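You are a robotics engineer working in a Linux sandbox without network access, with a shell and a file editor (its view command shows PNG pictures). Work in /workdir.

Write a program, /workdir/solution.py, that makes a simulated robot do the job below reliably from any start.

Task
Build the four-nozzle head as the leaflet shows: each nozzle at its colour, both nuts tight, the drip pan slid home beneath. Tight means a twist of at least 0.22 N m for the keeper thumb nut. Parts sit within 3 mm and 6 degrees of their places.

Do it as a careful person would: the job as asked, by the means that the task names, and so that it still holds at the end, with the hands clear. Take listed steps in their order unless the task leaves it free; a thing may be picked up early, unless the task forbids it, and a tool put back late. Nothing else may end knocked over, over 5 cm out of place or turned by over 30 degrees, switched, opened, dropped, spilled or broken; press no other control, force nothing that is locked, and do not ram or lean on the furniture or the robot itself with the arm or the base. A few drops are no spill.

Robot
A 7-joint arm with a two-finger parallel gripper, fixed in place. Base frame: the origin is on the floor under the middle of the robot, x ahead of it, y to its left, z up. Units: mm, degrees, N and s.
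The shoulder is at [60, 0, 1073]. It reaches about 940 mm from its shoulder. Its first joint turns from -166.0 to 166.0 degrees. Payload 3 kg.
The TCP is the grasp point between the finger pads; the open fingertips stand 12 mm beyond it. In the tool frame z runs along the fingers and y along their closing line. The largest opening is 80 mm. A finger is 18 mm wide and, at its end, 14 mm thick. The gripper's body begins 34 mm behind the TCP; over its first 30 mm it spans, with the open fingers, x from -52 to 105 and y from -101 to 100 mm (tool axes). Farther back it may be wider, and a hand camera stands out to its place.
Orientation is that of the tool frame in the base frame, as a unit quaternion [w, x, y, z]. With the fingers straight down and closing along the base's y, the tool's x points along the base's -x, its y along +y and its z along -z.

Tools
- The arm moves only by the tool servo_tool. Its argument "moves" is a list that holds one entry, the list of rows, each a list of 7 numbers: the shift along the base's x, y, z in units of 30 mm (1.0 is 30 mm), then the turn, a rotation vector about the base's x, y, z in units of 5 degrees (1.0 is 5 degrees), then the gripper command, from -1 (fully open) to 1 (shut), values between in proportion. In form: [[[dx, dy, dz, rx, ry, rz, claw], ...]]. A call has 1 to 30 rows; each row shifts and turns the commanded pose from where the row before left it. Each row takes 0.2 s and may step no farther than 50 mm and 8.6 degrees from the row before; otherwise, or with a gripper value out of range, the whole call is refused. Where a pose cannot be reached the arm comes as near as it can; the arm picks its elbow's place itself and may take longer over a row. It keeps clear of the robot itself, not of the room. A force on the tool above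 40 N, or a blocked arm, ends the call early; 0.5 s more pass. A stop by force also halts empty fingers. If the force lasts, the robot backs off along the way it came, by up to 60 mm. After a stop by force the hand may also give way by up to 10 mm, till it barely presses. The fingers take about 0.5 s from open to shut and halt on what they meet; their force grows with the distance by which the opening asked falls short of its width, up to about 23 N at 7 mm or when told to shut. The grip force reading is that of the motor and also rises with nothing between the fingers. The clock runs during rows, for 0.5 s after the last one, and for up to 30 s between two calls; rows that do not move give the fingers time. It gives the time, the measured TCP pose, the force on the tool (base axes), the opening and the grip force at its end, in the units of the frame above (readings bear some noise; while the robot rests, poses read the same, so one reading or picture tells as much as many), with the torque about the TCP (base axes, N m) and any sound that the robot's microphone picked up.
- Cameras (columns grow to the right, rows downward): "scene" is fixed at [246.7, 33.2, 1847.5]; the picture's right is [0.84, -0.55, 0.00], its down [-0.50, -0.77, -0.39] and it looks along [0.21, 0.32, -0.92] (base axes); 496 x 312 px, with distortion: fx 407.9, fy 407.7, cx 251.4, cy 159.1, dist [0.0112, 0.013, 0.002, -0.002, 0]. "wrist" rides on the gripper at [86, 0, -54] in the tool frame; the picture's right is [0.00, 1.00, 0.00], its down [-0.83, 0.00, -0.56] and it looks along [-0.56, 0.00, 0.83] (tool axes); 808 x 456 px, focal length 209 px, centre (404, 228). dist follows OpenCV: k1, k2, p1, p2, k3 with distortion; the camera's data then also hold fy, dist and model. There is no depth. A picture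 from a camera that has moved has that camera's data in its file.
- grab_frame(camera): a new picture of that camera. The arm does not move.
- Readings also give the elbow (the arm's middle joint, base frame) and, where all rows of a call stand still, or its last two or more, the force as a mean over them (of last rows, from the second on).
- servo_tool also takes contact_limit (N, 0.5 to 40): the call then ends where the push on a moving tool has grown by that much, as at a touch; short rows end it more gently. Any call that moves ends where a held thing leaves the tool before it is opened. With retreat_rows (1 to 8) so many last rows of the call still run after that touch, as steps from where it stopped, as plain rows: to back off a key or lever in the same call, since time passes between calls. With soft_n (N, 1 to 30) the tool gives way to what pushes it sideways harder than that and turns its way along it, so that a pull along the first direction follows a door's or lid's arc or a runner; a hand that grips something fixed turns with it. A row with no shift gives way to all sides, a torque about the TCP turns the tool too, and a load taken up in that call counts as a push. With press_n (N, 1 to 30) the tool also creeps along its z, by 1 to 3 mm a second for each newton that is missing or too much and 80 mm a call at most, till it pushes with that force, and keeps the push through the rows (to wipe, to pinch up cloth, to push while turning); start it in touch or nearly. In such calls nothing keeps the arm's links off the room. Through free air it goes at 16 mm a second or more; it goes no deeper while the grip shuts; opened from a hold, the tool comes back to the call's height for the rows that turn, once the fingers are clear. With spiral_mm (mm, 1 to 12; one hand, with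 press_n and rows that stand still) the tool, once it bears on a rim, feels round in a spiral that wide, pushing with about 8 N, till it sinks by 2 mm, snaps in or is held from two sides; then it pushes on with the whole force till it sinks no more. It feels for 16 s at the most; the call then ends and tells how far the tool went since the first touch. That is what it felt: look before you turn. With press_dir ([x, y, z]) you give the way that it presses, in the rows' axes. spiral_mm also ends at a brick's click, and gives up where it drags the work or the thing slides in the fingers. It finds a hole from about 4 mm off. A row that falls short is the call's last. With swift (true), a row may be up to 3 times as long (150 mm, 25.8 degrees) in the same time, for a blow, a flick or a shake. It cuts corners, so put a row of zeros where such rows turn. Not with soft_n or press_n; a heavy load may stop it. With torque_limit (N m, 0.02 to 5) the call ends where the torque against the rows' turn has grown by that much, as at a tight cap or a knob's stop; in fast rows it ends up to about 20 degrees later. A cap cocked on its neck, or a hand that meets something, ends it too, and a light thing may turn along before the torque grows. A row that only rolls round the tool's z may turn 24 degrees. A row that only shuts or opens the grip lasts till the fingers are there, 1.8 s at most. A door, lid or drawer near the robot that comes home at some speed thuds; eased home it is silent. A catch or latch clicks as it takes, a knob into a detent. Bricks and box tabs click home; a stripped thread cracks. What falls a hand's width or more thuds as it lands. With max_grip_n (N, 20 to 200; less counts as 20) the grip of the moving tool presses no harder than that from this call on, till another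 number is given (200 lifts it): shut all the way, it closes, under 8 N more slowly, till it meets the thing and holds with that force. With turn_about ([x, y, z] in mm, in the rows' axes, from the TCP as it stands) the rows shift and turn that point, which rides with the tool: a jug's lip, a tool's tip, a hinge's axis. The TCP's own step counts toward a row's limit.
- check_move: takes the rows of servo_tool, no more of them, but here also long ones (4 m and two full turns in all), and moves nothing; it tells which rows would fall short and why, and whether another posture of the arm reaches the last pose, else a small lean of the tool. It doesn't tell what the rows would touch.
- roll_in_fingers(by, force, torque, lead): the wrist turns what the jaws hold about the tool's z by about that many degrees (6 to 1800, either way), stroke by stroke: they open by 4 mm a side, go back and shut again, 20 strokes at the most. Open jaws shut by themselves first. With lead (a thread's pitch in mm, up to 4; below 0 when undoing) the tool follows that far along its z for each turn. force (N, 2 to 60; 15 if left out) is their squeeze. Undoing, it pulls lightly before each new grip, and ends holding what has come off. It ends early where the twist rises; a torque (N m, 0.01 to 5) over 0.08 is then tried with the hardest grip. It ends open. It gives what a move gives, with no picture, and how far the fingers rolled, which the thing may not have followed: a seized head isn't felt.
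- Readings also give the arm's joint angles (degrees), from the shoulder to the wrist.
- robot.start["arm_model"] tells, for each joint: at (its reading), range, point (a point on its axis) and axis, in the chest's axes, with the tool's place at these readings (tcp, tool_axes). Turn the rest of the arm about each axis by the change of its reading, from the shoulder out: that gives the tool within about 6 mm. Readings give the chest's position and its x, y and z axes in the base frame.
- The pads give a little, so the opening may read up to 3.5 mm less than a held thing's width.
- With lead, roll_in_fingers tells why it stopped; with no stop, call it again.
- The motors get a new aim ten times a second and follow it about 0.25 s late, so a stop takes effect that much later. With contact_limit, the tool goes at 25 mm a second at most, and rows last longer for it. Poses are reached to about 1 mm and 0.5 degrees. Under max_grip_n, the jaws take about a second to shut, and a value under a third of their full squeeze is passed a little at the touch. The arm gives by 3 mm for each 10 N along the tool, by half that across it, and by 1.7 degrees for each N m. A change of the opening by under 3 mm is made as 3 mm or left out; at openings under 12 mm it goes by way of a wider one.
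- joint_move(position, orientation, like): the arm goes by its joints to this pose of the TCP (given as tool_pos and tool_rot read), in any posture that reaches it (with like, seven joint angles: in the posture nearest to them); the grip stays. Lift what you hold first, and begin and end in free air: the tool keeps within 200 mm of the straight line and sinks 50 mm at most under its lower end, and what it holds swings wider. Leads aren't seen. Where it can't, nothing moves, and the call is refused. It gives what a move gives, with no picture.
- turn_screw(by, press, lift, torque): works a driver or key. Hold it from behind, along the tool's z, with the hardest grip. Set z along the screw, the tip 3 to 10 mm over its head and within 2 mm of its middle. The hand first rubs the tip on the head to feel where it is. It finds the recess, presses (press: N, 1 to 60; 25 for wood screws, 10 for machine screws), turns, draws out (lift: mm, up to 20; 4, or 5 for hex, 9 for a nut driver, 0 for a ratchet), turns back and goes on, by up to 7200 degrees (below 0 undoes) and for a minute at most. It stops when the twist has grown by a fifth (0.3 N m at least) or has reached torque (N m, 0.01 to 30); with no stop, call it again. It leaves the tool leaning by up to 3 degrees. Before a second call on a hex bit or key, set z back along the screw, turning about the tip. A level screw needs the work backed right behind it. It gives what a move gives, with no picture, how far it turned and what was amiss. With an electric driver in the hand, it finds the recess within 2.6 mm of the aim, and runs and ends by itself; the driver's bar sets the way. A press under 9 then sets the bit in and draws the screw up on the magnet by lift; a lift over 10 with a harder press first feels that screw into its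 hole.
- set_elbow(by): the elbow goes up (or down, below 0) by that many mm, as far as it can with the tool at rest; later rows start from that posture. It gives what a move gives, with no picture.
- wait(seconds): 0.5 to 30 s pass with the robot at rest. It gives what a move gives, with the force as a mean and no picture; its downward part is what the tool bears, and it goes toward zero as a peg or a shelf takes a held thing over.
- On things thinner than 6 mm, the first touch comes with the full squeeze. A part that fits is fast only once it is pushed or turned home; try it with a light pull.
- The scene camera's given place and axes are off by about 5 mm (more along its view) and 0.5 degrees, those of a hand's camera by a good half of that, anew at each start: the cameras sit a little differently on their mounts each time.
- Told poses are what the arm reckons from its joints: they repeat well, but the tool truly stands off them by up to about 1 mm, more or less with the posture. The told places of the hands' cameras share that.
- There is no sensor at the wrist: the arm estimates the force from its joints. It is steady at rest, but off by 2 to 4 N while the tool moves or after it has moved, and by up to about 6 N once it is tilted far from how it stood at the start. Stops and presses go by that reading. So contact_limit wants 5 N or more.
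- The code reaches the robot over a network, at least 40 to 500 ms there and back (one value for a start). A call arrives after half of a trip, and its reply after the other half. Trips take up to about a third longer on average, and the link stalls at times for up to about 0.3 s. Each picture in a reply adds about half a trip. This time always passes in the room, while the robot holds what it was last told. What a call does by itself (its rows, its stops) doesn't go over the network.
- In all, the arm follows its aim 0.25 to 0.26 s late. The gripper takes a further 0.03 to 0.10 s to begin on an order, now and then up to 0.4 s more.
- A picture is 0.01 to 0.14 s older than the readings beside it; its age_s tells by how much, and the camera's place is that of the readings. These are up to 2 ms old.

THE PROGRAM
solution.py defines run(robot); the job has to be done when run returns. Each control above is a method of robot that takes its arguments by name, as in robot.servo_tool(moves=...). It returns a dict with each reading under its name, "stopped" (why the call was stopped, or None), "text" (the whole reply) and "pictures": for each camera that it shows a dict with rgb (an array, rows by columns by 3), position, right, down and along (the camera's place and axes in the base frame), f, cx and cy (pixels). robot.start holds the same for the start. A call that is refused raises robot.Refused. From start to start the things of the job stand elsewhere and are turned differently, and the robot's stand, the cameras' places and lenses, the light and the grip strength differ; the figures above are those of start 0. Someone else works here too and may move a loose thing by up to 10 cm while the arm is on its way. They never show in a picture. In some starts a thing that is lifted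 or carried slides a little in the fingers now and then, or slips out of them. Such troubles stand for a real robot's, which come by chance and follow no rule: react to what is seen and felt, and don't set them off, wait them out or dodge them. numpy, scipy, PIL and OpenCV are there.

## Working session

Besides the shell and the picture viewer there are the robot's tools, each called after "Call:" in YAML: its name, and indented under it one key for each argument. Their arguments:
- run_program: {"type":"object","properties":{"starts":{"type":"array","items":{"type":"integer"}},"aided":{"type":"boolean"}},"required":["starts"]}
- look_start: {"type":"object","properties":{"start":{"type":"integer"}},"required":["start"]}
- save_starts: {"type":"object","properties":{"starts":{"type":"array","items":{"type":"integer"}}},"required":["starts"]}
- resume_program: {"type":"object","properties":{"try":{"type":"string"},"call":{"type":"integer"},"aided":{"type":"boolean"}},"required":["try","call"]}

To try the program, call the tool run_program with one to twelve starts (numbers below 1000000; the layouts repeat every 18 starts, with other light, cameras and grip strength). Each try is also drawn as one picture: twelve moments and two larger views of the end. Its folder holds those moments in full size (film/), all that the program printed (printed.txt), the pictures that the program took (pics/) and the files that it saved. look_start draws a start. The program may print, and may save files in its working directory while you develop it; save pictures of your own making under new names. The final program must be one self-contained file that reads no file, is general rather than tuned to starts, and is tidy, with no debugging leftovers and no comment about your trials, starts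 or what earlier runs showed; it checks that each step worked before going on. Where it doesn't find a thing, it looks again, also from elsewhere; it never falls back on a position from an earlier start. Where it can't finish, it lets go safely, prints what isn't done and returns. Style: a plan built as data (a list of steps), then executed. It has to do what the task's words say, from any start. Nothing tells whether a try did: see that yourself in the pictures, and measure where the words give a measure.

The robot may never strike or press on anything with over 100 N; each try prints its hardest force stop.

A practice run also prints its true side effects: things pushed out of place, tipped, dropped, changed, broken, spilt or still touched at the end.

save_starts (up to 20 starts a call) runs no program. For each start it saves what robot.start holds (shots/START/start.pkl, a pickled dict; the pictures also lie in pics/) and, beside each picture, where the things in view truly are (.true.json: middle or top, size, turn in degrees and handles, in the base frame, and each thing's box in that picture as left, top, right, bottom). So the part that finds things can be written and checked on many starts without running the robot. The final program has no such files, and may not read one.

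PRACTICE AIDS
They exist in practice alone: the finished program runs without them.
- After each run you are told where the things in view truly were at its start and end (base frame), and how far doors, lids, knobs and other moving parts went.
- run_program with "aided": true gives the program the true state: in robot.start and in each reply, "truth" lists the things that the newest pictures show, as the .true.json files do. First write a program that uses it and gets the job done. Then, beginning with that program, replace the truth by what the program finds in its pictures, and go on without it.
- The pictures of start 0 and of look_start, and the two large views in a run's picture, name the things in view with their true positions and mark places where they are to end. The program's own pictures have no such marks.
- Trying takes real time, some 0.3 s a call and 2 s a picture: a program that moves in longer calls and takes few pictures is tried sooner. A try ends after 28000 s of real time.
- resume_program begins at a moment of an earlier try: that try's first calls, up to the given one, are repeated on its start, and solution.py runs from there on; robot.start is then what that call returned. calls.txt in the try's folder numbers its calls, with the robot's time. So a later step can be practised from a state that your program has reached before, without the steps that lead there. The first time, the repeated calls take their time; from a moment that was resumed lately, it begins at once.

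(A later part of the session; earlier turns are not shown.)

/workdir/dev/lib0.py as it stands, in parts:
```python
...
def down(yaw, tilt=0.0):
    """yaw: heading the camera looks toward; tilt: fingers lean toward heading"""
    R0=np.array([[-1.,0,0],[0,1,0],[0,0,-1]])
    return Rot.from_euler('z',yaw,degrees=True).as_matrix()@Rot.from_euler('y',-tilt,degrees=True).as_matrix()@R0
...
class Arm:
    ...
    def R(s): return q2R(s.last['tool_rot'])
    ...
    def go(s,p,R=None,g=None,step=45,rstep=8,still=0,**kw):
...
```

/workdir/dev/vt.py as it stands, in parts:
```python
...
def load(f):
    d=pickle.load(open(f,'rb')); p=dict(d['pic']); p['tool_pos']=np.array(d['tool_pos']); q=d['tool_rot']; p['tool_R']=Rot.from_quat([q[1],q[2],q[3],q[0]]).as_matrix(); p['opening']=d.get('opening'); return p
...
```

```bash
cd /workdir; cat src/a_geometry.py
```

```text
"""Builds the four-nozzle head: pan, bushes, nozzles, spacers, keeper bar, thumb nuts.

The hand camera finds every part by matching a model of its edges to the pictures. Each move is
checked against a model of the bench before it is made, and each step is checked once it is done.
Units are mm, degrees and N. A pose is a 4 x 4 matrix in the base frame.
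"""
import itertools
from collections import namedtuple

import cv2
import numpy as np
from scipy.spatial.transform import Rotation

# ---------------------------------------------------------------- geometry

TABLE = 740.0
UP = np.array([0.0, 0.0, 1.0])


def turn(axis, degrees):
    return Rotation.from_euler(axis, degrees, degrees=True).as_matrix()


def pose(position=(0, 0, 0), rotation=np.eye(3)):
    T = np.eye(4)
    T[:3, :3], T[:3, 3] = rotation, position
    return T


def flat(x, y, yaw=0.0, z=TABLE):
    return pose((x, y, z), turn("z", yaw))


def inverse(T):
    return pose(-T[:3, :3].T @ T[:3, 3], T[:3, :3].T)


def apply(T, points):
    return np.asarray(points, float) @ T[:3, :3].T + T[:3, 3]


def shifted(T, offset):
    return pose(T[:3, 3] + offset, T[:3, :3])


def nudged(T, step, pivot):
    """T moved by step: a shift, then a rotation vector in degrees about the pivot."""
    R = Rotation.from_rotvec(step[3:], degrees=True).as_matrix()
    return pose(R @ (T[:3, 3] - pivot) + pivot + step[:3], R @ T[:3, :3])


def unit(v):
    return v / (np.linalg.norm(v, axis=-1, keepdims=True) + 1e-12)


def bearing(v):
    return float(np.degrees(np.arctan2(v[1], v[0])))


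def towards(degrees):
    return np.array([np.cos(np.radians(degrees)), np.sin(np.radians(degrees)), 0.0])


def angle(a, b):
    return float(np.degrees(np.arccos(np.clip(unit(a) @ unit(b), -1, 1))))


def wrapped(degrees):
    return (degrees + 180.0) % 360.0 - 180.0


def apart(a, b):
    """The horizontal distance between two points."""
    return float(np.hypot(a[0] - b[0], a[1] - b[1]))


class Block:
    """A box, or the upright cylinder in it, placed by the pose of its middle."""

    def __init__(self, T, half, is_round=False):
        self.T, self.half, self.is_round = T, np.asarray(half, float), is_round

    def placed(self, T):
        return Block(T @ self.T, self.half, self.is_round)

    def distance(self, points):
        local = (points - self.T[:3, 3]) @ self.T[:3, :3]
        q = np.abs(local) - self.half
        if self.is_round:
            q = np.stack([np.hypot(local[..., 0], local[..., 1]) - self.half[0], q[..., 2]], -1)
        return np.linalg.norm(np.maximum(q, 0), axis=-1) + np.minimum(q.max(-1), 0)

    def hides(self, points, eye, grow):
        """Which of the points lie behind the box, grown by so much, as seen from the eye."""
        back = inverse(self.T)
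        start = apply(back, eye)
        way = apply(back, points) - start + 1e-9
        a, b = (-self.half - grow - start) / way, (self.half + grow - start) / way
        enter, leave = np.minimum(a, b).max(-1), np.maximum(a, b).min(-1)
        return (enter < leave) & (enter < 1) & (leave > 0)

    def skin(self, spacing=np.inf):
        """Points over the surface; without a spacing, just enough to span its outline."""
        ticks = [np.linspace(-h, h, 2 + int(2 * h / spacing)) for h in self.half]
        if self.is_round:
            around = np.linspace(0, 2 * np.pi, 16, endpoint=False)
            local = [(self.half[0] * np.cos(a), self.half[0] * np.sin(a), z)
                     for a in around for z in ticks[2]]
        else:
            local = np.array(list(itertools.product(*ticks)))
            local = local[(np.abs(local) >= self.half - 1e-6).any(1)]
        return apply(self.T, local)


def box(x, y, z):
    """A block from its spans; a single number spans that far to both sides."""
    spans = np.array([(-s, s) if np.isscalar(s) else s for s in (x, y, z)], float)
    return Block(pose(spans.mean(1)), np.abs(spans[:, 1] - spans[:, 0]) / 2)


def post(radius, z, x=0.0):
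    return Block(pose((x, 0, np.mean(z))), (radius, radius, (z[1] - z[0]) / 2), True)


def line(a, b, spacing=6.0):
    """Points along an edge, with their tangents."""
    a, b = np.array(a, float), np.array(b, float)
    n = max(3, int(np.linalg.norm(b - a) / spacing))
    return a + ((np.arange(n) + 0.5) / n)[:, None] * (b - a), np.tile(unit(b - a), (n, 1))


def ring(radius, z, x=0.0, n=24):
    a = np.linspace(0, 2 * np.pi, n, endpoint=False)
    points = np.c_[x + radius * np.cos(a), radius * np.sin(a), np.full(n, z)]
    return points, unit(np.roll(points, -1, 0) - np.roll(points, 1, 0))


def rectangle(x, y, z):
    y0, y1 = (-y, y) if np.isscalar(y) else y
    corners = [(-x, y0, z), (x, y0, z), (x, y1, z), (-x, y1, z)]
    return [line(corners[i - 1], corners[i]) for i in range(4)]


def joined(edges):
    return tuple(np.vstack(column) for column in zip(*edges))


class Shape:
    """A thing made of blocks, with the edges by which it is recognised."""

    def __init__(self, blocks, edges=(), colour="grey"):
        self.blocks, self.colour = blocks, colour
        self.fixed_edges = joined(edges) if edges else None
        self.skin = np.vstack([block.skin(14) for block in blocks])
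        self.middle = (self.skin.min(0) + self.skin.max(0)) / 2

    def edges(self, eye):
        """The edge points and tangents that an eye, given in the shape's own frame, can see."""
        points, tangents = self.fixed_edges
        seen = ~np.any([b.hides(points, eye, -1.0) for b in self.blocks], 0)
        return points[seen], tangents[seen]

    def hulls(self):
        """Groups of points whose convex hulls make up the shape."""
        return [block.skin() for block in self.blocks]


class Turned(Shape):
    """A round thing given by its profile of (z, radius, depth of five lobes), and its bore."""

    def __init__(self, profile, colour, bore=None):
        self.profile = np.array([(*p, 0.0)[:3] for p in profile], float)
        self.profile[:, 0] += 1e-3 * np.arange(len(profile))
        self.bore = bore
        self.sections = [(a, b) for a, b in zip(self.profile, self.profile[1:]) if b[0] - a[0] > 0.1]
        super().__init__([post(max(a[1], b[1]), (a[0], b[0])) for a, b in self.sections], (), colour)

    def radius(self, z, around):
        heights, radii, lobes = self.profile.T
        return (np.interp(z, heights, radii)
                - np.interp(z, heights, lobes) * (1 - np.cos(5 * around)) / 2)

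    def section(self, z, n=40):
        return ring(self.radius(z, np.linspace(0, 2 * np.pi, n, endpoint=False)), z, n=n)

    def contains(self, points):
        x, y, z = np.moveaxis(points, -1, 0)
        return ((np.hypot(x, y) < self.radius(z, np.arctan2(y, x)) - 0.12)
                & (z > self.profile[0, 0] + 0.1) & (z < self.profile[-1, 0] - 0.1))

    def edges(self, eye):
        """The outline as seen from the eye, and the mouth of the bore."""
        edges = [self.section(z) for z in self.profile[:, 0]]
        if np.hypot(eye[0], eye[1]) > 1.5 * self.profile[:, 1].max():
            for a, b in self.sections:
                if b[0] - a[0] > 3:
                    ends = [self.section(z, 120)[0] for z in (a[0], b[0])]
                    sideways = [np.cross(unit((e - eye)[:, :] * (1, 1, 0)), eye)[:, 2] for e in ends]
                    for pick in (np.argmin, np.argmax):
                        edges.append(line(*(e[pick(s)] for e, s in zip(ends, sideways)), 2.5))
        points, tangents = joined(edges)
        steps = np.r_[0.5:4:0.5, 4:20:1.0, 20:130:3.0]
        sight = points[:, None] + np.r_[-steps, steps][:, None] * unit(eye - points)[:, None]
        outline = ~self.contains(sight).any(1)
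        edges = [(points[outline], tangents[outline])]
        if self.bore:
            edges += [ring(self.bore, z, n=20) for z, side in
                      ((self.profile[0, 0], -1), (self.profile[-1, 0], 1))
                      if side * unit(eye - (0, 0, z))[2] > 0.25]
        return joined(edges)

    def hulls(self):
        return [np.vstack([self.section(a[0], 20)[0], self.section(b[0], 20)[0]])
                for a, b in self.sections]


# ---------------------------------------------------------------- the parts and the hand

HOLES = (-90.0, -30.0, 30.0, 90.0)
STUDS = (-145.0, 145.0)
PLATE_TOP, BRIDGE_TOP, STUD_TOP = 10.0, 110.0, 145.0
CAP_COLOURS = ("red", "yellow", "green", "blue")
CADDY_TOP, CADDY_PITCH = 80.0, 50.0

FRAME = Shape(
    [box(165, (-78, 45.5), (0, PLATE_TOP)), box(165, 22, (98, BRIDGE_TOP)),
     box(128, (31, 37), (PLATE_TOP, 18))]
    + [box((122 * s, 128 * s), (-38, 31), (PLATE_TOP, 18)) for s in (-1, 1)]
    + [post(10, (PLATE_TOP, 98), x) for x in STUDS] + [post(4, (BRIDGE_TOP, STUD_TOP), x) for x in STUDS],
    rectangle(164.9, 22.1, BRIDGE_TOP) + rectangle(164.5, (-77.9, 45.4), 9.1)
    + [ring(12.15, BRIDGE_TOP, x) for x in HOLES])
KEEPER = Shape(
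    [box(163, 18, (0, 10))],
    rectangle(162.9, 18.15, 10) + [ring(11, 10, x) for x in HOLES] + [ring(4.3, 10, x, 12) for x in STUDS])
PAN = Shape(
    [box(120, 28, (0, 18)), box(6, (-64, -28), (0, 22))],
    rectangle(119.8, 28, 17.8) + rectangle(6.15, (-63.7, -29), 21.6)[0::1])
CADDY = Shape(
    [box(102, 22, (66, CADDY_TOP)), box(108, 40, (0, 3))]
    + [box((92 * s, 102 * s), 22, (3, 66)) for s in (-1, 1)],
    rectangle(101.8, 21.8, CADDY_TOP) + rectangle(107.5, 40.2, 3))
LEAFLET = Shape(
    [box(211, (0, 304), (-3, 0)).placed(pose(rotation=turn("x", 60.6))), box(211, (0, 193), (0, 3)),
     box(211, (145, 193), (0, 130))],
    [line(a, b, 14) for a, b in itertools.pairwise(
        [(-211, 0, 1), (211, 0, 1), (211, 149.5, 265), (-211, 149.5, 265), (-211, 0, 1)])], "paper")
BUSH = Turned([(0, 11.6), (14, 11.6), (14, 17.1), (24, 17.1)], "grey", bore=7.4)
SPACER = Turned([(0, 11.1), (15, 11.1)], "orange", bore=4.2)
NUT = Turned([(0, 8), (12, 8), (12, 17, 3), (23, 17, 3), (24, 16, 3)], "black")
NOZZLE_PROFILE = [(-72, 4), (-50, 4), (-44, 6), (0, 6), (0, 14), (4, 14), (4, 8.5), (19, 8.5),
                  (19, 9.6), (53, 9.6), (56, 7)]
NOZZLES = {colour: Turned(NOZZLE_PROFILE, colour) for colour in CAP_COLOURS}

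SHOULDER = np.array([60.0, 0.0, 1073.0])
FINGERTIP = 12.0
CAMERA = pose((86.3, 0, -54.0), turn("y", -34.1) @ turn("z", 90))
PALM = [box(22, 101, (-50, -34)), box(31, 101, (-100, -50)), box((-52, -28), 18, (-86, -46)),
        box((30, 78), 6, (-100, -66)), box(13, 13, (-24, 3)).placed(CAMERA),
        post(45, (-160, -100)), box(40, (-90, 0), (-142, -100)), box(12, (40, 106), (-120, -90)),
        post(60, (-265, -160))]


def fingers(opening):
    y = opening / 2
    return [box(9, (s * (y + a), s * (y + b)), z) for s in (-1, 1)
            for a, b, z in ((0, 14.5, (-5, FINGERTIP)), (8, 20, (-13, -5)), (12, 26.5, (-34, -13)))]


class Thing:
    """Something on the bench. It is loose until it has been built into the head."""

    def __init__(self, shape, T, loose=True):
        self.shape, self.T, self.loose = shape, T, loose

    @property
    def middle(self):
        return apply(self.T, self.shape.middle)

    @property
    def blocks(self):
        return [block.placed(self.T) for block in self.shape.blocks]
```

```bash
cd /workdir; cat src/b_vision.py; cat dev/t1.py; cat dev/lib0.py; cat tmp/show.py
```

```text
# ---------------------------------------------------------------- pictures

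MAT_TINT = np.array([0.26, 0.11])


class View:
    """One picture with the place of its camera; mount corrects where the hand camera sits."""

    def __init__(self, picture, opening=None, mount=np.eye(4)):
        self.focal = np.array([picture["f"], picture.get("fy", picture["f"])])
        self.centre = np.array([picture["cx"], picture["cy"]], float)
        rgb = np.asarray(picture["rgb"])
        if picture.get("dist") is not None:
            lens = np.array([[self.focal[0], 0, self.centre[0]], [0, self.focal[1], self.centre[1]], [0, 0, 1]])
            rgb = cv2.undistort(rgb, lens, np.asarray(picture["dist"], float))
        self.image = cv2.GaussianBlur(rgb.astype(np.float32), (0, 0), 0.7)
        self.size = rgb.shape[:2]
        axes = np.array([picture["right"], picture["down"], picture["along"]], float).T
        self.told = pose(picture["position"], Rotation.from_matrix(axes).as_matrix())
        self.on_hand = opening is not None
        self.tool = self.told @ inverse(CAMERA)
        self.hand = [b.placed(self.tool) for b in PALM[:2] + fingers(opening)] if self.on_hand else []
        self.remount(mount)
        self.open = ~self.paint([b.skin() for b in self.hand], 4)
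        self.colours = self.sort_colours()

    def remount(self, mount):
        self.T = self.told @ mount if self.on_hand else self.told
        self.eye = self.T[:3, 3]

    def sort_colours(self):
        """Masks of the bench's colours, with the white balance and the brightness taken from the mat."""
        smooth = cv2.GaussianBlur(self.image, (0, 0), 0.6) + 6
        red, green, blue = np.moveaxis(np.log(smooth), -1, 0)
        a, b = green - red, green - blue
        greenish = self.open & (a > 0.2) & (a < 0.45) & (b > -0.03) & (b < 0.2)
        if greenish.sum() > 300:
            a, b = a - np.median(a[greenish]) + MAT_TINT[0], b - np.median(b[greenish]) + MAT_TINT[1]
        light = green - np.median(green[greenish if greenish.sum() > 300 else self.open])
        black = light < -0.85
        mat = (np.hypot(a - MAT_TINT[0] - 0.02, b - MAT_TINT[1] - 0.01) < 0.145) & ~black
        dull = (np.abs(a) < 0.25) & (np.abs(b) < 0.3)
        return {"mat": mat,
                "grey": dull & ~mat & (light > -0.45),
                "paper": (a < 0.07) & (a > -0.12) & (b > 0.045) & (b < 0.25) & (light > -0.6),
                "black": black & (np.abs(a) < 0.45) & (b < 0.35) & (b > -0.55),
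                "orange": (a < -0.3) & (b > 0.4) & (b > -0.6 * a),
                "red": (a < -0.45) & (b < 0.35) & (b > -0.45),
                "yellow": (a > -0.3) & (a < 0.08) & (b > 0.5),
                "green": (a > 0.55) & (b > 0.27),
                "blue": (b < -0.4) & (a > 0.15)}

    def project(self, points):
        local = (np.asarray(points, float) - self.eye) @ self.T[:3, :3]
        return self.centre + self.focal * local[..., :2] / np.maximum(local[..., 2:], 1.0)

    def rays(self, pixels):
        xy = (np.asarray(pixels, float) - self.centre) / self.focal
        return np.concatenate([xy, np.ones_like(xy[..., :1])], -1) @ self.T[:3, :3].T

    def on_level(self, pixels, z):
        rays = self.rays(pixels)
        return self.eye + rays * (z - self.eye[2]) / np.minimum(rays[..., 2:], -1e-3)

    def shows(self, points, blocks=()):
        """Which points are in the picture and behind neither the hand nor the blocks."""
        u, v = np.moveaxis(self.project(points), -1, 0)
        seen = (u > 4) & (u < self.size[1] - 5) & (v > 4) & (v < self.size[0] - 5)
        for block in self.hand:
            seen &= ~block.hides(points, self.eye, 0.7)
        for block in blocks:
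            seen &= ~block.hides(points, self.eye, -0.3)
        return seen

    def paint(self, hulls, grow=0):
        """The mask that groups of points cover with their convex hulls."""
        mask = np.zeros(self.size, np.uint8)
        for points in hulls:
            ahead = (points - self.eye) @ self.T[:3, 2] > 5
            if ahead.sum() > 2:
                pixels = np.clip(self.project(points[ahead]), -8000, 8000)
                cv2.fillConvexPoly(mask, cv2.convexHull(np.round(pixels * 8).astype(np.int32)), 1, shift=3)
        if grow:
            mask = cv2.dilate(mask, cv2.getStructuringElement(cv2.MORPH_ELLIPSE, (2 * grow + 1,) * 2))
        return mask > 0

    def silhouette(self, things, grow=0):
        return self.paint([apply(t.T, hull) for t in things for hull in t.shape.hulls()], grow)

    def sample(self, image, pixels):
        pixels = np.clip(pixels, -9999, 9999).astype(np.float32)
        return cv2.remap(image, pixels[..., 0], pixels[..., 1], cv2.INTER_LINEAR)

    def edges_of(self, shape, T, blocks=()):
        """The points of a shape's edges that show, and the edges' normals in the picture."""
        points, tangents = shape.edges(apply(inverse(T), self.eye))
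        points, tangents = apply(T, points), tangents @ T[:3, :3].T
        seen = self.shows(points, blocks)
        points = points[seen]
        along = unit(self.project(points + 0.3 * tangents[seen]) - self.project(points))
        return points, along[:, ::-1] * (-1, 1)

    def match(self, points, normals, reach):
        """How far along its normal each point lies from a picture edge; NaN where there is none."""
        steps = np.arange(-reach - 0.75, reach + 0.76, 0.25)
        across = self.project(points)[:, None] + steps[:, None] * normals[:, None]
        along = (normals[:, ::-1] * (1, -1))[:, None]
        profile = sum(self.sample(self.image, across + k * along) for k in (-1, 0, 1)) / 3
        slope = cv2.GaussianBlur(np.linalg.norm(profile[:, 4:] - profile[:, :-4], axis=2), (7, 1), 1.5,
                                 borderType=cv2.BORDER_REPLICATE)
        before, here, after = slope[:, :-2], slope[:, 1:-1], slope[:, 2:]
        offsets = steps[3:-3] + 0.125 * (before - after) / np.minimum(before - 2 * here + after, -1e-6)
        peaks = (here >= before) & (here > after) & (here > 5)
        worth = np.where(peaks, np.sqrt(here) * np.exp(-0.5 * (steps[3:-3] / reach) ** 2), 0)
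        best = (np.arange(len(points)), worth.argmax(1))
        return np.where(peaks[best], offsets[best], np.nan)

    def sensitivity(self, points, normals):
        """Pixels along the normals for each mm that the points move."""
        local = (points - self.eye) @ self.T[:3, :3]
        scaled = normals * self.focal / local[:, 2:]
        return np.c_[scaled, -(scaled * local[:, :2]).sum(1) / local[:, 2]] @ self.T[:3, :3].T


Fit = namedtuple("Fit", "T support count")
ON_TABLE = (30, 30, 0.5, 0, 0, 30)
FREE = (10, 10, 10, 15, 15, 15)


def robust_step(rows, errors, spread, offset, scale):
    """Least squares that ignores stray matches, with a prior of this spread about the offset."""
    free = spread > 0
    prior = np.diag(1 / spread[free] ** 2)
    rows, step = rows[:, free], np.zeros(len(spread))
    for width in (3 * scale, 2 * scale, scale, scale, scale):
        weights = 1 / (1 + ((errors - rows @ step[free]) / width) ** 2) ** 2 / (2.5 * scale) ** 2
        step[free] = np.linalg.solve(rows.T @ (rows * weights[:, None]) + prior,
                                     rows.T @ (errors * weights) - prior @ offset[free])
    return step


def fit(shape, T, views, spread=ON_TABLE, blocks=(), reaches=(5, 3, 2, 1.5), mount=None):
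    """Moves a pose till the shape's edges lie on those of the pictures.

    spread says how far it may go, along and about the base's axes. Given a mount, the hand
    camera's seat is adjusted too, in place. support is the share of the edges that then match.
    """
    spread = np.r_[spread, [5, 5, 5, 0.6, 0.6, 0.6] if mount is not None else []].astype(float)
    offset = np.zeros(len(spread))
    for reach in (*reaches, None):
        pivot, rows, errors = apply(T, shape.middle), [], []
        for view in views:
            points, normals = view.edges_of(shape, T, blocks)
            if len(points):
                pull = view.sensitivity(points, normals)
                columns = [pull, np.radians(np.cross(points - pivot, pull))]
                if mount is not None:
                    columns += [-pull @ view.T[:3, :3],
                                -np.radians(np.cross(points - view.eye, pull)) @ view.T[:3, :3]]
                rows.append(np.hstack(columns))
                errors.append(view.match(points, normals, reach or 1.5))
        if not rows:
            return Fit(T, 0.0, 0)
        rows, errors = np.vstack(rows), np.concatenate(errors)
        found = np.isfinite(errors)
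        if reach is None:
            return Fit(T, float(np.mean(np.abs(np.where(found, errors, 9)) < 0.7)), len(errors))
        step = robust_step(rows[found], errors[found], spread, offset, max(0.6, reach / 3))
        offset += step
        T = nudged(T, step[:6], pivot)
        if mount is not None:
            mount[:] = mount @ nudged(np.eye(4), step[6:], np.zeros(3))
            for view in views:
                view.remount(mount)


CELL = 4.0


def template(layer, yaw):
    """A layer of (blocks, sign) seen from above at this yaw, with unit weight for each sign."""
    ticks = np.arange(-62, 63) * CELL
    points = np.stack([*np.meshgrid(ticks, ticks), np.zeros((125, 125))], -1) @ turn("z", yaw)
    distance = np.min([b.distance(points * (1, 1, 0) + b.T[2, 3] * UP) for b in layer[0]], 0)
    inside, around = distance < -2, (distance > 5) & (distance < 22)
    return (inside / inside.sum() - layer[1] * around / around.sum()).astype(np.float32)


def search(layers, views, middle, yaws, colour, known=(), count=4):
    """The likeliest places of a big thing, found by sliding its plan over the levelled pictures.

    Each layer is (height, blocks, weight of the clear margin that should surround them).
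    """
    ticks = np.arange(-190, 191) * CELL
    grid = np.stack([*np.meshgrid(ticks + middle[0], ticks + middle[1]), np.zeros((381, 381))], -1)
    evidence = []
    for view in views:
        votes = (view.colours[colour] if colour else ~view.colours["mat"]) * 2.0 - 1
        usable = view.open & ~view.silhouette(known, 2)
        evidence.append(np.dstack([votes * usable, usable, 0 * usable]).astype(np.float32))
    plans = []
    for height, _, _ in layers:
        points = grid + (TABLE + height) * UP
        total = sum(view.sample(e, view.project(points)) for view, e in zip(views, evidence))
        plans.append(total[..., 0] / np.maximum(total[..., 1], 1))
    scores = np.array([sum(cv2.filter2D(plan, -1, template(layer[1:], yaw), borderType=cv2.BORDER_CONSTANT)
                           for plan, layer in zip(plans, layers)) for yaw in yaws])
    best, places = scores.max(0), []
    for _ in range(count):
        i, j = np.unravel_index(best.argmax(), best.shape)
        places.append(flat(*grid[i, j, :2], yaws[scores[:, i, j].argmax()]))
        best[np.hypot(*np.moveaxis(grid[..., :2] - grid[i, j, :2], -1, 0)) < 30] = -np.inf
    return places


def blobs(mask, least=6):
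    """The pixels of each patch of a mask."""
    n, labels, stats, _ = cv2.connectedComponentsWithStats(mask.astype(np.uint8))
    for k in range(1, n):
        x, y, w, h, area = stats[k]
        if area >= least:
            yield np.argwhere(labels[y:y + h, x:x + w] == k)[:, ::-1] + (x, y)


import pickle,json,time
exec(open('/workdir/src/a_geometry.py').read()+open('/workdir/src/b_vision.py').read())
PAL=dict(mat=(60,110,60),grey=(200,200,200),paper=(140,200,230),black=(120,0,120),orange=(0,128,255),red=(0,0,255),yellow=(0,255,255),green=(0,255,0),blue=(255,0,0))
def classes(v):
    im=np.zeros(v.size+(3,),np.uint8)
    for k,c in PAL.items(): im[v.colours[k]]=c
    im[~v.open]//=3
    return im
def overlay(v,things,sc=1,blocks=()):
    im=cv2.resize(np.clip(v.image[:,:,::-1],0,255).astype(np.uint8),None,fx=sc,fy=sc,interpolation=cv2.INTER_CUBIC)
    for t in things:
        X,n=v.edges_of(t.shape,t.T,blocks)
        for u,w in (v.project(X)+.5)*sc-.5: cv2.circle(im,(int(round(u)),int(round(w))),1 if sc>1.5 else 0,(0,0,255),-1)
    return im
if __name__=='__main__':
    ims=[]
    for i in (0,6,11):
        S=pickle.load(open(f'/workdir/shots/{i}/start.pkl','rb'))
        a,b=View(S['pictures']['scene']),View(S['pictures']['wrist'],80)
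        ims.append(np.hstack([cv2.resize(classes(a),(725,456),interpolation=0),classes(b)]))
    cv2.imwrite('/workdir/tmp/a.png',np.vstack(ims))
import numpy as np, cv2, pickle, json
from scipy.spatial.transform import Rotation as Rot
CAM_T=np.array([86.,0,-54])
def down(yaw, tilt=0.0):
    """yaw: heading the camera looks toward; tilt: fingers lean toward heading"""
    R0=np.array([[-1.,0,0],[0,1,0],[0,0,-1]])
    return Rot.from_euler('z',yaw,degrees=True).as_matrix()@Rot.from_euler('y',-tilt,degrees=True).as_matrix()@R0
def q2R(q): return Rot.from_quat([q[1],q[2],q[3],q[0]]).as_matrix()
class Arm:
    def __init__(s,robot):
        s.r=robot; s.last=robot.start; s.g=-1.0; s.n=0; s.sync()
    def sync(s): s.cp=s.p; s.cR=s.R
    @property
    def p(s): return np.array(s.last['tool_pos'],float)
    @property
    def R(s): return q2R(s.last['tool_rot'])
    def call(s,rows,**kw):
        s.last=s.r.servo_tool(moves=[[list(map(float,r)) for r in rows]],**kw)
        for r in rows:
            s.cp=s.cp+np.array(r[:3])*30; s.cR=Rot.from_rotvec(np.array(r[3:6])*5.,degrees=True).as_matrix()@s.cR
        if s.last['stopped'] or 'press_n' in kw or 'soft_n' in kw: s.sync()
        s.show()
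        return s.last
    def show(s,tag=''):
        r=s.last
        if not s.quiet or r['stopped']:
            extra=[l for l in r['text'].split('\n') if l.split(':')[0] not in ('t','tool_pos','tool_rot','force','wrist_torque','opening','grip_force','joint angles','elbow','chest position','chest axes',"joints allow a turn about the tool's z of")]
            print(' ',tag,r['t'],r['tool_pos'],'e',(s.p-s.cp).round(1).tolist(),Rot.from_matrix(s.R@s.cR.T).as_rotvec(degrees=True).round(1).tolist(),'F',r['force'],'T',r['wrist_torque'],'o',r['opening'],r['grip_force'],*[e for e in extra if not e.startswith('mean f')])
    quiet=False
    def go(s,p,R=None,g=None,step=45,rstep=8,still=0,**kw):
        if g is not None: s.g=g
        for _ in range(6):
            d=np.array(p,float)-s.cp
            rv=np.zeros(3) if R is None else Rot.from_matrix(R@s.cR.T).as_rotvec(degrees=True)
            n=int(max(1,np.ceil(np.linalg.norm(d)/step),np.ceil(np.linalg.norm(rv)/rstep)))
            row=[*(d/n/30),*(rv/n/5),s.g]
            m=min(n,30-still)
            r=s.call([row]*m+[[0]*6+[s.g]]*still,**kw)
            if m==n or r['stopped']: return r
    def grip(s,g,**kw):
        s.g=g; return s.call([[0]*6+[g]],**kw)
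    def snap(s,name,cam='wrist'):
        r=s.r.grab_frame(camera=cam)
        pic=r['pictures'][cam]
        if 'tool_pos' in r: s.last=r
        pickle.dump({'pic':pic,'tool_pos':s.last['tool_pos'],'tool_rot':s.last['tool_rot'],'truth':r.get('truth'),'opening':s.last['opening']},open(name+'.pkl','wb'))
        cv2.imwrite(name+'.png',pic['rgb'][:,:,::-1])
        return pic
def G(mm): return 1-mm/40
z=np.array([0,0,1.]); O=np.array([466.12,465.99,0]); an=np.radians(-45.02); ex=np.array([np.cos(an),np.sin(an),0]); ey=np.cross(z,ex)
def F(x,y,h): return O+ex*x+ey*y+z*h
def inF(p): return ((p-O)@np.array([ex,ey,z]).T).round(1)
import sys, cv2, numpy as np
# show.py out scale cols [crop x0,y0,x1,y1 in rotated picture] files...
out,sc,cols,crop=sys.argv[1],float(sys.argv[2]),int(sys.argv[3]),sys.argv[4]
ims=[]
for f in sys.argv[5:]:
    im=cv2.imread(f)
    if im.shape[1]==808: im=im[::-1,::-1]
    if crop!='-':
        x0,y0,x1,y1=map(int,crop.split(',')); im=im[y0:y1,x0:x1]
    im=cv2.resize(im,None,fx=sc,fy=sc,interpolation=cv2.INTER_CUBIC)
    cv2.putText(im,f.split('/')[-1][:-4],(5,15),0,0.5,(0,255,255),1); ims.append(im)
while len(ims)%cols: ims.append(ims[0]*0)
cv2.imwrite(out,np.vstack([np.hstack(ims[i:i+cols]) for i in range(0,len(ims),cols)]))
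```

View /workdir/start0/pics/000_scene.png

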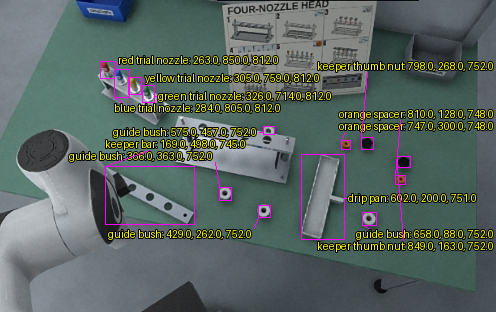

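View /workdir/start0/pics/000_wrist.png

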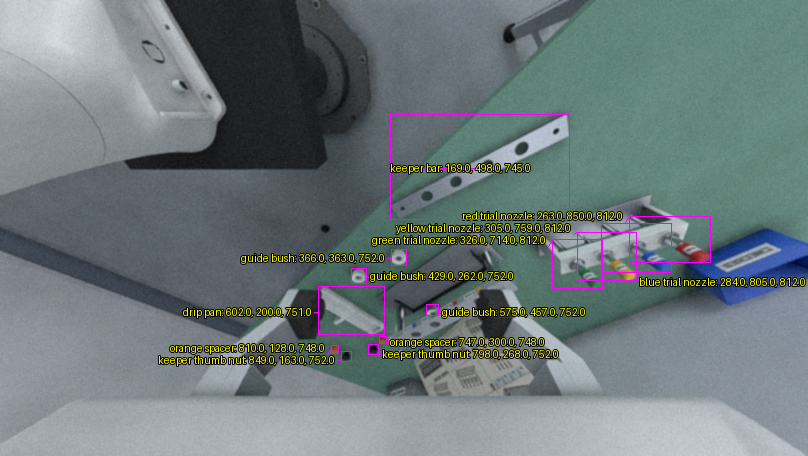

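```bash
cd /workdir; cat shots/0/pics/*scene*.true.json | python3 -c "
import json,sys
d=json.load(sys.stdin)
print(type(d))
for t in (d if isinstance(d,list) else d.get('things',d)): print(t)
"; cat dev/e6.py; ls runs/004_start0 | head -80; python3 -c "
import pickle
S=pickle.load(open('shots/0/start.pkl','rb'))
print({k:v for k,v in S.items() if k not in ('pictures','text')})
print({k:v for k,v in S['pictures']['wrist'].items() if k!='rgb'})
print(S['text'])
"
```

```text
<class 'dict'>
{'name': 'drip pan', 'centre': [602.0, 200.0, 751.0], 'size': [240.0, 92.0, 22.0], 'yaw': 40.0, 'tilt': 0, 'foot_top_z': [740.0, 762.0], 'box': [301, 154, 344, 239]}
{'name': 'guide bush', 'centre': [658.0, 88.0, 752.0], 'size': [34.0, 34.0, 24.0], 'yaw': -140.0, 'tilt': 0, 'foot_top_z': [740.0, 764.0], 'box': [362, 212, 376, 225]}
{'name': 'yellow trial nozzle', 'centre': [305.0, 759.0, 812.0], 'size': [28.0, 28.0, 128.0], 'yaw': -65.0, 'tilt': 0, 'foot_top_z': [748.0, 876.0], 'box': [128, 77, 141, 94]}
{'name': 'guide bush', 'centre': [366.0, 363.0, 752.0], 'size': [34.0, 34.0, 24.0], 'yaw': 90.0, 'tilt': 0, 'foot_top_z': [740.0, 764.0], 'box': [219, 187, 231, 200]}
{'name': 'red trial nozzle', 'centre': [263.0, 850.0, 812.0], 'size': [28.0, 28.0, 128.0], 'yaw': -65.0, 'tilt': 0, 'foot_top_z': [748.0, 876.0], 'box': [100, 61, 114, 78]}
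{'name': 'guide bush', 'centre': [429.0, 262.0, 752.0], 'size': [34.0, 34.0, 24.0], 'yaw': -101.0, 'tilt': 0, 'foot_top_z': [740.0, 764.0], 'box': [258, 205, 270, 217]}
{'name': 'green trial nozzle', 'centre': [326.0, 714.0, 812.0], 'size': [28.0, 28.0, 128.0], 'yaw': -65.0, 'tilt': 0, 'foot_top_z': [748.0, 876.0], 'box': [142, 85, 154, 102]}
{'name': 'guide bush', 'centre': [575.0, 457.0, 752.0], 'size': [34.0, 34.0, 24.0], 'yaw': -26.0, 'tilt': 0, 'foot_top_z': [740.0, 764.0], 'box': [263, 126, 274, 134]}
{'name': 'blue trial nozzle', 'centre': [284.0, 805.0, 812.0], 'size': [28.0, 28.0, 128.0], 'yaw': -65.0, 'tilt': 0, 'foot_top_z': [748.0, 876.0], 'box': [114, 69, 129, 97]}
{'name': 'keeper bar', 'centre': [169.0, 498.0, 745.0], 'size': [326.0, 36.0, 10.0], 'yaw': -60.0, 'tilt': 0, 'foot_top_z': [740.0, 750.0], 'box': [105, 166, 194, 224]}
{'name': 'orange spacer', 'centre': [747.0, 300.0, 748.0], 'size': [22.0, 22.0, 15.0], 'yaw': -65.0, 'tilt': 0, 'foot_top_z': [740.0, 755.0], 'box': [341, 140, 350, 149]}
{'name': 'orange spacer', 'centre': [810.0, 128.0, 748.0], 'size': [22.0, 22.0, 15.0], 'yaw': -105.0, 'tilt': 0, 'foot_top_z': [740.0, 755.0], 'box': [395, 175, 405, 184]}
{'name': 'keeper thumb nut', 'centre': [798.0, 268.0, 752.0], 'size': [34.0, 34.0, 24.0], 'yaw': -14.0, 'tilt': 0, 'foot_top_z': [740.0, 764.0], 'box': [361, 137, 373, 149]}
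{'name': 'keeper thumb nut', 'centre': [849.0, 163.0, 752.0], 'size': [34.0, 34.0, 24.0], 'yaw': -136.0, 'tilt': 0, 'foot_top_z': [740.0, 764.0], 'box': [397, 156, 410, 167]}
def run(robot):
    a=Arm(robot); a.quiet=True
    s=robot.start['pictures']['scene']; al=s['along']; 
    c=s['position']+al*480
    zz=s['right']*0.2-s['down']; zz-=al*(zz@al); zz/=np.linalg.norm(zz)
    a.go([450,350,1200],down(55,30))
    for k,ang in enumerate((0,90,180)):
        x=-al*np.cos(np.radians(ang))+np.cross(zz,-al)*np.sin(np.radians(ang)); R=np.array([x,np.cross(zz,x),zz]).T
        q=Rot.from_matrix(R).as_quat()
        try:
            a.last=robot.joint_move(position=list(c+zz*130),orientation=[q[3],*q[:3]]); a.sync(); a.grip(G(34)); a.snap(f'hand{k}','scene'); print(a.last['joint angles'])
        except robot.Refused as e: print(e)
    a.last=robot.joint_move(position=[450,300,1000],orientation=robot.start['tool_rot'],like=robot.start['joint angles']); a.sync()
    print('probe'); a.grip(1)
    P=np.array([120,640,0.])+np.array([-60,0,0])
    P=np.array([720,20,0.])
    a.go(P+z*950,down(0))
    P=np.array([740,0,0.])
    for yaw,t in [(90,0),(90,-30),(90,-45),(90,-55),(90,-70),(90,15),(90,22),(90,30),(90,45)]:
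        R=down(yaw,t); Q=np.array([745,-30 if t>=0 else -30,0.])
        if t>0: R=down(-90,t)
        if t>0: Q=np.array([745,-110,0.])
        if t<0: R=down(90,t); Q=np.array([745,-110,0.])
        a.go(Q+z*880,R); h=max(12,52*np.sin(np.radians(-t))-34*np.cos(np.radians(t)),105*np.sin(np.radians(t))-34*np.cos(np.radians(t)))+740+6
        a.go(Q+z*h,R,step=10); f0=a.last['force'][2]
        while h>745:
            h-=3; a.go(Q+z*h,R,step=3)
            if a.last['force'][2]-f0>5 or a.last['stopped']: break
        print(yaw,t,'contact at',a.p.round(1),a.last['force'],a.last['wrist_torque'],a.last['joint angles'])
        a.go(Q+z*880,R)
bush0.pkl
bush0.png
bush1.pkl
bush1.png
bush2.pkl
bush2.png
bush3.pkl
bush3.png
bush4.pkl
bush4.png
calls.txt
film
film.png
fing0.pkl
fing0.png
fing1.pkl
fing1.png
fing2.pkl
fing2.png
fing3.pkl
fing3.png
fing4.pkl
fing4.png
fing5.pkl
fing5.png
fr0.pkl
fr0.png
fr1.pkl
fr1.png
fr10.pkl
fr10.png
fr11.pkl
fr11.png
fr12.pkl
fr12.png
fr13.pkl
fr13.png
fr14.pkl
fr14.png
fr2.pkl
fr2.png
fr3.pkl
fr3.png
fr4.pkl
fr4.png
fr5.pkl
fr5.png
fr6.pkl
fr6.png
fr7.pkl
fr7.png
fr8.pkl
fr8.png
fr9.pkl
fr9.png
keep0.pkl
keep0.png
keep1.pkl
keep1.png
keep2.pkl
keep2.png
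keep3.pkl
keep3.png
noz0.pkl
noz0.png
noz1.pkl
noz1.png
noz2.pkl
noz2.png
noz3.pkl
noz3.png
noz4.pkl
noz4.png
nut0.pkl
nut0.png
nut1.pkl
nut1.png
nut2.pkl
nut2.png
nut3.pkl
{'stopped': None, 't': 0.0, 'tool_pos': [126.0, 373.1, 1063.7], 'tool_rot': [-0.001, 0.001, 1.0, 0.0], 'force': [0.0, 0.0, 0.0], 'wrist_torque': [0.0, 0.0, 0.0], 'opening': 80.2, 'grip_force': 0.2, 'joint angles': [79.0, -29.5, 0.9, 149.1, 0.6, 60.4, 79.6], 'elbow': [42.9, -82.0, 1389.0], 'chest position': [-0.0, 0.0, 1073.1], 'chest axes': [[1.0, 0.0, 0.0], [0.0, 1.0, 0.0], [0.0, 0.0, 1.0]], 'arm_model': {'at': [78.99, -29.46, 0.89, 149.07, 0.62, 60.44, 79.57], 'range': [[-164.0, 164.0], [-99.0, 99.0], [-164.0, 164.0], [6.0, 174.0], [-164.0, 164.0], [-33.0, 179.0], [-209.0, 119.0]], 'point': [[60.0, 0.0, 0.0], [60.0, 0.0, 0.0], [30.3, -152.5, 275.1], [42.8, -81.8, 315.7], [110.2, 286.7, 197.7], [110.2, 286.7, 197.7], [126.1, 373.1, 90.6]], 'axis': [[0.0, 0.0, 1.0], [-0.9816, 0.1909, 0.0], [-0.0939, -0.4827, 0.8707], [-0.9841, 0.1776, -0.0077], [0.1581, 0.8549, -0.4941], [-0.9831, 0.1829, 0.0018], [-0.0019, -0.0006, -1.0]], 'slides': [False, False, False, False, False, False, False], 'tcp': [125.9, 373.1, -9.4], 'tool_axes': [[-1.0, 0.0018, 0.0019], [0.0018, 1.0, -0.0006], [-0.0019, -0.0006, -1.0]]}}
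{'position': array([  39.7,  373.1, 1117.7]), 'right': array([ 0.0015,  1.    , -0.0015]), 'down': array([ 8.284e-01, -4.000e-04,  5.601e-01]), 'along': array([ 0.5601, -0.0021, -0.8284]), 'f': 209.2, 'cx': 404.0, 'cy': 228.0, 'age_s': 0.045}
t: 0.0
tool_pos: [126.0, 373.1, 1063.7]
tool_rot: [-0.001, 0.001, 1.0, 0.0]
force: [0.0, 0.0, 0.0]
wrist_torque: [0.0, 0.0, 0.0]
opening: 80.2
grip_force: 0.2
joint angles: [79.0, -29.5, 0.9, 149.1, 0.6, 60.4, 79.6]
elbow: [42.9, -82.0, 1389.0]
chest position: [-0.0, 0.0, 1073.1]
chest axes: [[1.0, 0.0, 0.0], [0.0, 1.0, 0.0], [0.0, 0.0, 1.0]]
```

```bash
cd /workdir; cat > dev/e7.py <<'EOF'
def run(robot):
    a=Arm(robot); a.quiet=True
    def chk(p,R):
        d=np.array(p,float)-a.cp; rv=Rot.from_matrix(R@a.cR.T).as_rotvec(degrees=True)
        r=robot.check_move(moves=[[[*map(float,d/30),*map(float,rv/5),-1.0]]])
        print('CHK',{k:v for k,v in r.items() if k!='pictures'})
    chk([500,0,1000],down(0))
    chk([1000,0,800],down(0))
    chk([500,0,900],down(-150))
    for p,h,t in [([500,0,1000],0,0),([500,0,1000],90,0),([500,0,1000],180,0),([500,0,1000],180,-30),([500,0,900],180,-30),([800,0,900],180,-30),([930,0,860],180,-30),([500,0,900],180,-30),([500,0,900],90,-30),([500,0,900],90,30),([500,0,900],0,30),([500,0,900],0,0),([500,0,900],-90,0),([500,0,900],-90,30),([500,0,900],0,0),([500,0,900],0,-50),([750,0,900],0,-50),([350,0,900],0,-50),([350,0,900],0,0),([350,0,900],0,30),([350,0,900],0,0),([500,0,1100],0,0)]:
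        p=np.array(p,float)+[0,0,150]
        a.go(p,down(h,t)); print(p,h,t,a.last['joint angles'],a.last['elbow'],(a.p-p).round(1),a.last['stopped'],a.last['t'])
    print(a.last['text'])
EOF
cat dev/lib0.py dev/e7.py > solution.py
```

```text
(no output)
```

Call:
run_program:
  starts: [1]
  aided: true

```text
start 1: the program ran to its end; ended at 57 s after 25 calls; force stops 0; side effects: none; picture: runs/009_start1/film.png
truly, at the start (base frame, mm): drip pan middle [398.0, -227.0, 751.0], turned -73.0 degrees; guide bush middle [762.0, -224.0, 752.0], turned 75.0 degrees; yellow trial nozzle middle [609.0, 368.0, 812.0], turned -111.0 degrees; guide bush middle [625.0, -344.0, 752.0], turned -15.0 degrees; red trial nozzle middle [645.0, 461.0, 812.0], turned -111.0 degrees; guide bush middle [683.0, -56.0, 752.0], turned -130.0 degrees; green trial nozzle middle [591.0, 321.0, 812.0], turned -111.0 degrees; guide bush middle [553.0, -250.0, 752.0], turned 24.0 degrees; blue trial nozzle middle [627.0, 415.0, 812.0], turned -111.0 degrees; keeper bar middle [405.0, 236.0, 745.0], turned -93.0 degrees; orange spacer middle [424.0, 35.0, 748.0], turned -170.0 degrees; orange spacer middle [419.0, -44.0, 748.0], turned 89.0 degrees; keeper thumb nut middle [726.0, -152.0, 752.0], turned -164.0 degrees; keeper thumb nut middle [598.0, -406.0, 752.0], turned 170.0 degrees
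truly, at the end (base frame, mm): drip pan middle [398.0, -227.0, 751.0], turned -73.0 degrees; guide bush middle [762.0, -224.0, 752.0], turned 75.0 degrees; yellow trial nozzle middle [609.0, 368.0, 812.0], turned -111.0 degrees; red trial nozzle middle [645.0, 461.0, 812.0], turned -111.0 degrees; guide bush middle [683.0, -56.0, 752.0], turned -130.0 degrees; green trial nozzle middle [591.0, 321.0, 812.0], turned -111.0 degrees; guide bush middle [553.0, -250.0, 752.0], turned 24.0 degrees; blue trial nozzle middle [627.0, 415.0, 812.0], turned -111.0 degrees; keeper bar middle [405.0, 236.0, 745.0], turned -93.0 degrees; orange spacer middle [424.0, 35.0, 748.0], turned -170.0 degrees; orange spacer middle [419.0, -44.0, 748.0], turned 89.0 degrees; keeper thumb nut middle [726.0, -152.0, 752.0], turned -164.0 degrees; keeper thumb nut middle [598.0, -406.0, 752.0], turned 170.0 degrees
 -0.7] None 14.3
[ 800.    0. 1050.] 180 -30 [23.7, 24.8, -25.9, 101.0, 20.2, 27.7, -192.9] [257.9, 46.9, 1329.0] [0.4 0.2 0.6] None 16.6
[ 930.    0. 1010.] 180 -30 [11.2, 54.1, -19.9, 56.0, 20.9, 42.1, -188.3] [361.1, 31.0, 1195.8] [ 0.6 -0.6 10.8] None 18.3
[ 500.    0. 1050.] 180 -30 [18.4, -28.9, -22.8, 160.1, -28.1, 18.2, -160.0] [-11.9, -57.2, 1386.0] [ 1.4 -0.6  0.1] None 21.2
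[ 500.    0. 1050.] 90 -30 [-5.7, -14.3, 15.5, 138.6, -28.9, 63.4, -65.6] [61.0, 22.0, 1399.0] [ 0.7 -0.2  0.3] None 24.5
[ 500.    0. 1050.] 90 30 [1.2, -13.9, -11.4, 138.4, 30.2, 64.3, -115.6] [63.0, -16.0, 1399.1] [ 0.4 -0.2  0.1] None 27.0
[ 500.    0. 1050.] 0 30 [-20.1, -29.1, 24.6, 160.1, 30.0, 18.5, -21.1] [-10.8, 62.9, 1386.0] [ 1.2 -0.5 -0.4] None 30.3
[ 500.    0. 1050.] 0 0 [-32.9, -19.9, 31.5, 140.0, 11.8, 57.8, -9.3] [49.0, 58.9, 1394.0] [ 0.5 -0.6  0.1] None 32.0
[ 500.    0. 1050.] -90 0 [-48.3, -24.3, 45.6, 139.5, 19.9, 59.8, 74.3] [53.0, 97.0, 1384.9] [ 0.7 -0.5  0.3] None 35.3
[ 500.    0. 1050.] -90 30 [-57.8, -33.3, 63.9, 139.9, -0.5, 57.2, 92.1] [45.9, 160.1, 1357.1] [ 1.  -0.1 -0.1] None 37.0
[ 500.    0. 1050.] 0 0 [-25.9, -18.8, 24.7, 140.3, 9.4, 57.1, -7.7] [46.8, 44.9, 1396.0] [ 0.5 -0.3  0.1] None 40.3
[ 500.    0. 1050.] 0 -50 [-24.0, 17.1, 26.7, 102.0, -4.0, 112.7, 5.7] [224.1, -32.9, 1353.0] [ 0.7 -0.1  0.4] None 42.6
[ 750.    0. 1050.] 0 -50 [-3.3, 61.2, 10.9, 27.1, -7.1, 142.0, 3.1] [376.2, -1.9, 1154.0] [-94.5   0.7  -1.1] None 44.8
[ 350.    0. 1050.] 0 -50 [-12.4, -27.2, 11.7, 150.0, 2.2, 106.8, -4.5] [-7.0, 31.9, 1390.9] [-94.4  -0.1  -0.3] None 48.8
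[ 350.    0. 1050.] 0 0 [-6.8, -75.1, 6.1, 173.7, 5.9, 81.5, -6.2] [-220.9, 41.9, 1233.1] [-94.   -0.2   0.1] None 51.1
[ 350.    0. 1050.] 0 30 [-6.8, -74.9, 6.1, 173.6, 5.9, 81.6, -6.1] [-221.0, 41.9, 1234.0] [-93.7  -0.3   0.5] None 52.2
[ 350.    0. 1050.] 0 0 [-7.0, -44.4, 6.1, 158.6, 2.7, 95.6, -4.2] [-100.1, 27.9, 1356.0] [-94.4  -0.7   0. ] None 54.6
[ 500.    0. 1250.] 0 0 [-7.9, -17.1, 6.6, 108.3, 0.9, 118.6, -1.7] [47.0, 11.2, 1399.1] [-94.6   0.1  -0.4] None 56.7
t: 56.7
tool_pos: [405.4, 0.1, 1249.6]
tool_rot: [-0.258, 0.001, 0.966, -0.001]
force: [-1.0, -0.9, -0.8]
wrist_torque: [-0.01, -0.01, -0.15]
opening: 80.0
grip_force: 0.1
joint angles: [-7.9, -17.1, 6.6, 108.3, 0.9, 118.6, -1.7]
elbow: [47.0, 11.2, 1399.1]
joints allow a turn about the tool's z of: [130.0, -220.0]
chest position: [-0.1, -0.1, 1073.0]
chest axes: [[1.0, 0.0, 0.0001], [0.0, 1.0, 0.0], [-0.0001, 0.0, 1.0]]
```

```bash
cd /workdir; head -14 runs/009_start1/printed.txt | cut -c1-900
```

```text
CHK {'stopped': None, 'text': 'every row is in reach', 'every row is in reach': '', 'truth': [{'name': 'drip pan', 'centre': [398.0, -227.0, 751.0], 'size': [240.0, 92.0, 22.0], 'yaw': -73.0, 'tilt': 0, 'foot_top_z': [740.0, 762.0]}, {'name': 'guide bush', 'centre': [762.0, -224.0, 752.0], 'size': [34.0, 34.0, 24.0], 'yaw': 75.0, 'tilt': 0, 'foot_top_z': [740.0, 764.0]}, {'name': 'yellow trial nozzle', 'centre': [609.0, 368.0, 812.0], 'size': [28.0, 28.0, 128.0], 'yaw': -111.0, 'tilt': 0, 'foot_top_z': [748.0, 876.0]}, {'name': 'guide bush', 'centre': [625.0, -344.0, 752.0], 'size': [34.0, 34.0, 24.0], 'yaw': -15.0, 'tilt': 0, 'foot_top_z': [740.0, 764.0]}, {'name': 'red trial nozzle', 'centre': [645.0, 461.0, 812.0], 'size': [28.0, 28.0, 128.0], 'yaw': -111.0, 'tilt': 0, 'foot_top_z': [748.0, 876.0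]}, {'name': 'guide bush', 'centre': [683.0, -56.0, 752.0], 'size': [34.0, 34.0, 24.0], 'y
CHK {'stopped': None, 'text': 'would fall short: row 1 (row 1: the arm is stretched; short by 162.0 mm and 0.0 degrees; no clear posture reaches the last pose from here)', 'would fall short': 'row 1 (row 1: the arm is stretched; short by 162.0 mm and 0.0 degrees; no clear posture reaches the last pose from here)', 'truth': [{'name': 'drip pan', 'centre': [398.0, -227.0, 751.0], 'size': [240.0, 92.0, 22.0], 'yaw': -73.0, 'tilt': 0, 'foot_top_z': [740.0, 762.0]}, {'name': 'guide bush', 'centre': [762.0, -224.0, 752.0], 'size': [34.0, 34.0, 24.0], 'yaw': 75.0, 'tilt': 0, 'foot_top_z': [740.0, 764.0]}, {'name': 'yellow trial nozzle', 'centre': [609.0, 368.0, 812.0], 'size': [28.0, 28.0, 128.0], 'yaw': -111.0, 'tilt': 0, 'foot_top_z': [748.0, 876.0]}, {'name': 'guide bush', 'centre': [625.0, -344.0, 752.0], 'size': [34.0, 34.0, 24.0], 'yaw': -15.0, 'tilt': 0, 'foot_top_z': [740.0, 764.0]}, {'
CHK {'stopped': None, 'text': 'every row is in reach', 'every row is in reach': '', 'truth': [{'name': 'drip pan', 'centre': [398.0, -227.0, 751.0], 'size': [240.0, 92.0, 22.0], 'yaw': -73.0, 'tilt': 0, 'foot_top_z': [740.0, 762.0]}, {'name': 'guide bush', 'centre': [762.0, -224.0, 752.0], 'size': [34.0, 34.0, 24.0], 'yaw': 75.0, 'tilt': 0, 'foot_top_z': [740.0, 764.0]}, {'name': 'yellow trial nozzle', 'centre': [609.0, 368.0, 812.0], 'size': [28.0, 28.0, 128.0], 'yaw': -111.0, 'tilt': 0, 'foot_top_z': [748.0, 876.0]}, {'name': 'guide bush', 'centre': [625.0, -344.0, 752.0], 'size': [34.0, 34.0, 24.0], 'yaw': -15.0, 'tilt': 0, 'foot_top_z': [740.0, 764.0]}, {'name': 'red trial nozzle', 'centre': [645.0, 461.0, 812.0], 'size': [28.0, 28.0, 128.0], 'yaw': -111.0, 'tilt': 0, 'foot_top_z': [748.0, 876.0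]}, {'name': 'guide bush', 'centre': [683.0, -56.0, 752.0], 'size': [34.0, 34.0, 24.0], 'y
[ 500.    0. 1150.] 0 0 [-1.4, -21.3, 1.1, 129.4, 0.4, 71.9, -0.5] [21.9, 3.1, 1397.1] [ 0.8 -0.9 -0.3] None 3.8
[ 500.    0. 1150.] 90 0 [11.9, -21.7, -10.4, 129.3, -4.2, 72.2, -86.4] [22.9, -23.1, 1396.8] [ 0.6 -0.8  0. ] None 7.9
[ 500.    0. 1150.] 180 0 [26.1, -23.2, -22.6, 129.2, -9.2, 72.7, -172.4] [25.1, -53.1, 1392.9] [ 0.5 -0.1 -0.7] None 11.2
[ 500.    0. 1150.] 180 -30 [20.2, -38.3, -19.4, 151.1, -21.4, 37.0, -164.5] [-57.0, -71.9, 1369.0] [ 0.5 -0.1 -0.2] None 12.8
[ 500.    0. 1050.] 180 -30 [17.7, -28.9, -21.8, 160.3, -26.5, 18.6, -161.1] [-12.8, -55.0, 1386.8] [ 0.5 -0.3 -0.7] None 14.3
[ 800.    0. 1050.] 180 -30 [23.7, 24.8, -25.9, 101.0, 20.2, 27.7, -192.9] [257.9, 46.9, 1329.0] [0.4 0.2 0.6] None 16.6
[ 930.    0. 1010.] 180 -30 [11.2, 54.1, -19.9, 56.0, 20.9, 42.1, -188.3] [361.1, 31.0, 1195.8] [ 0.6 -0.6 10.8] None 18.3
[ 500.    0. 1050.] 180 -30 [18.4, -28.9, -22.8, 160.1, -28.1, 18.2, -160.0] [-11.9, -57.2, 1386.0] [ 1.4 -0.6  0.1] None 21.2
[ 500.    0. 1050.] 90 -30 [-5.7, -14.3, 15.5, 138.6, -28.9, 63.4, -65.6] [61.0, 22.0, 1399.0] [ 0.7 -0.2  0.3] None 24.5
[ 500.    0. 1050.] 90 30 [1.2, -13.9, -11.4, 138.4, 30.2, 64.3, -115.6] [63.0, -16.0, 1399.1] [ 0.4 -0.2  0.1] None 27.0
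[ 500.    0. 1050.] 0 30 [-20.1, -29.1, 24.6, 160.1, 30.0, 18.5, -21.1] [-10.8, 62.9, 1386.0] [ 1.2 -0.5 -0.4] None 30.3
```

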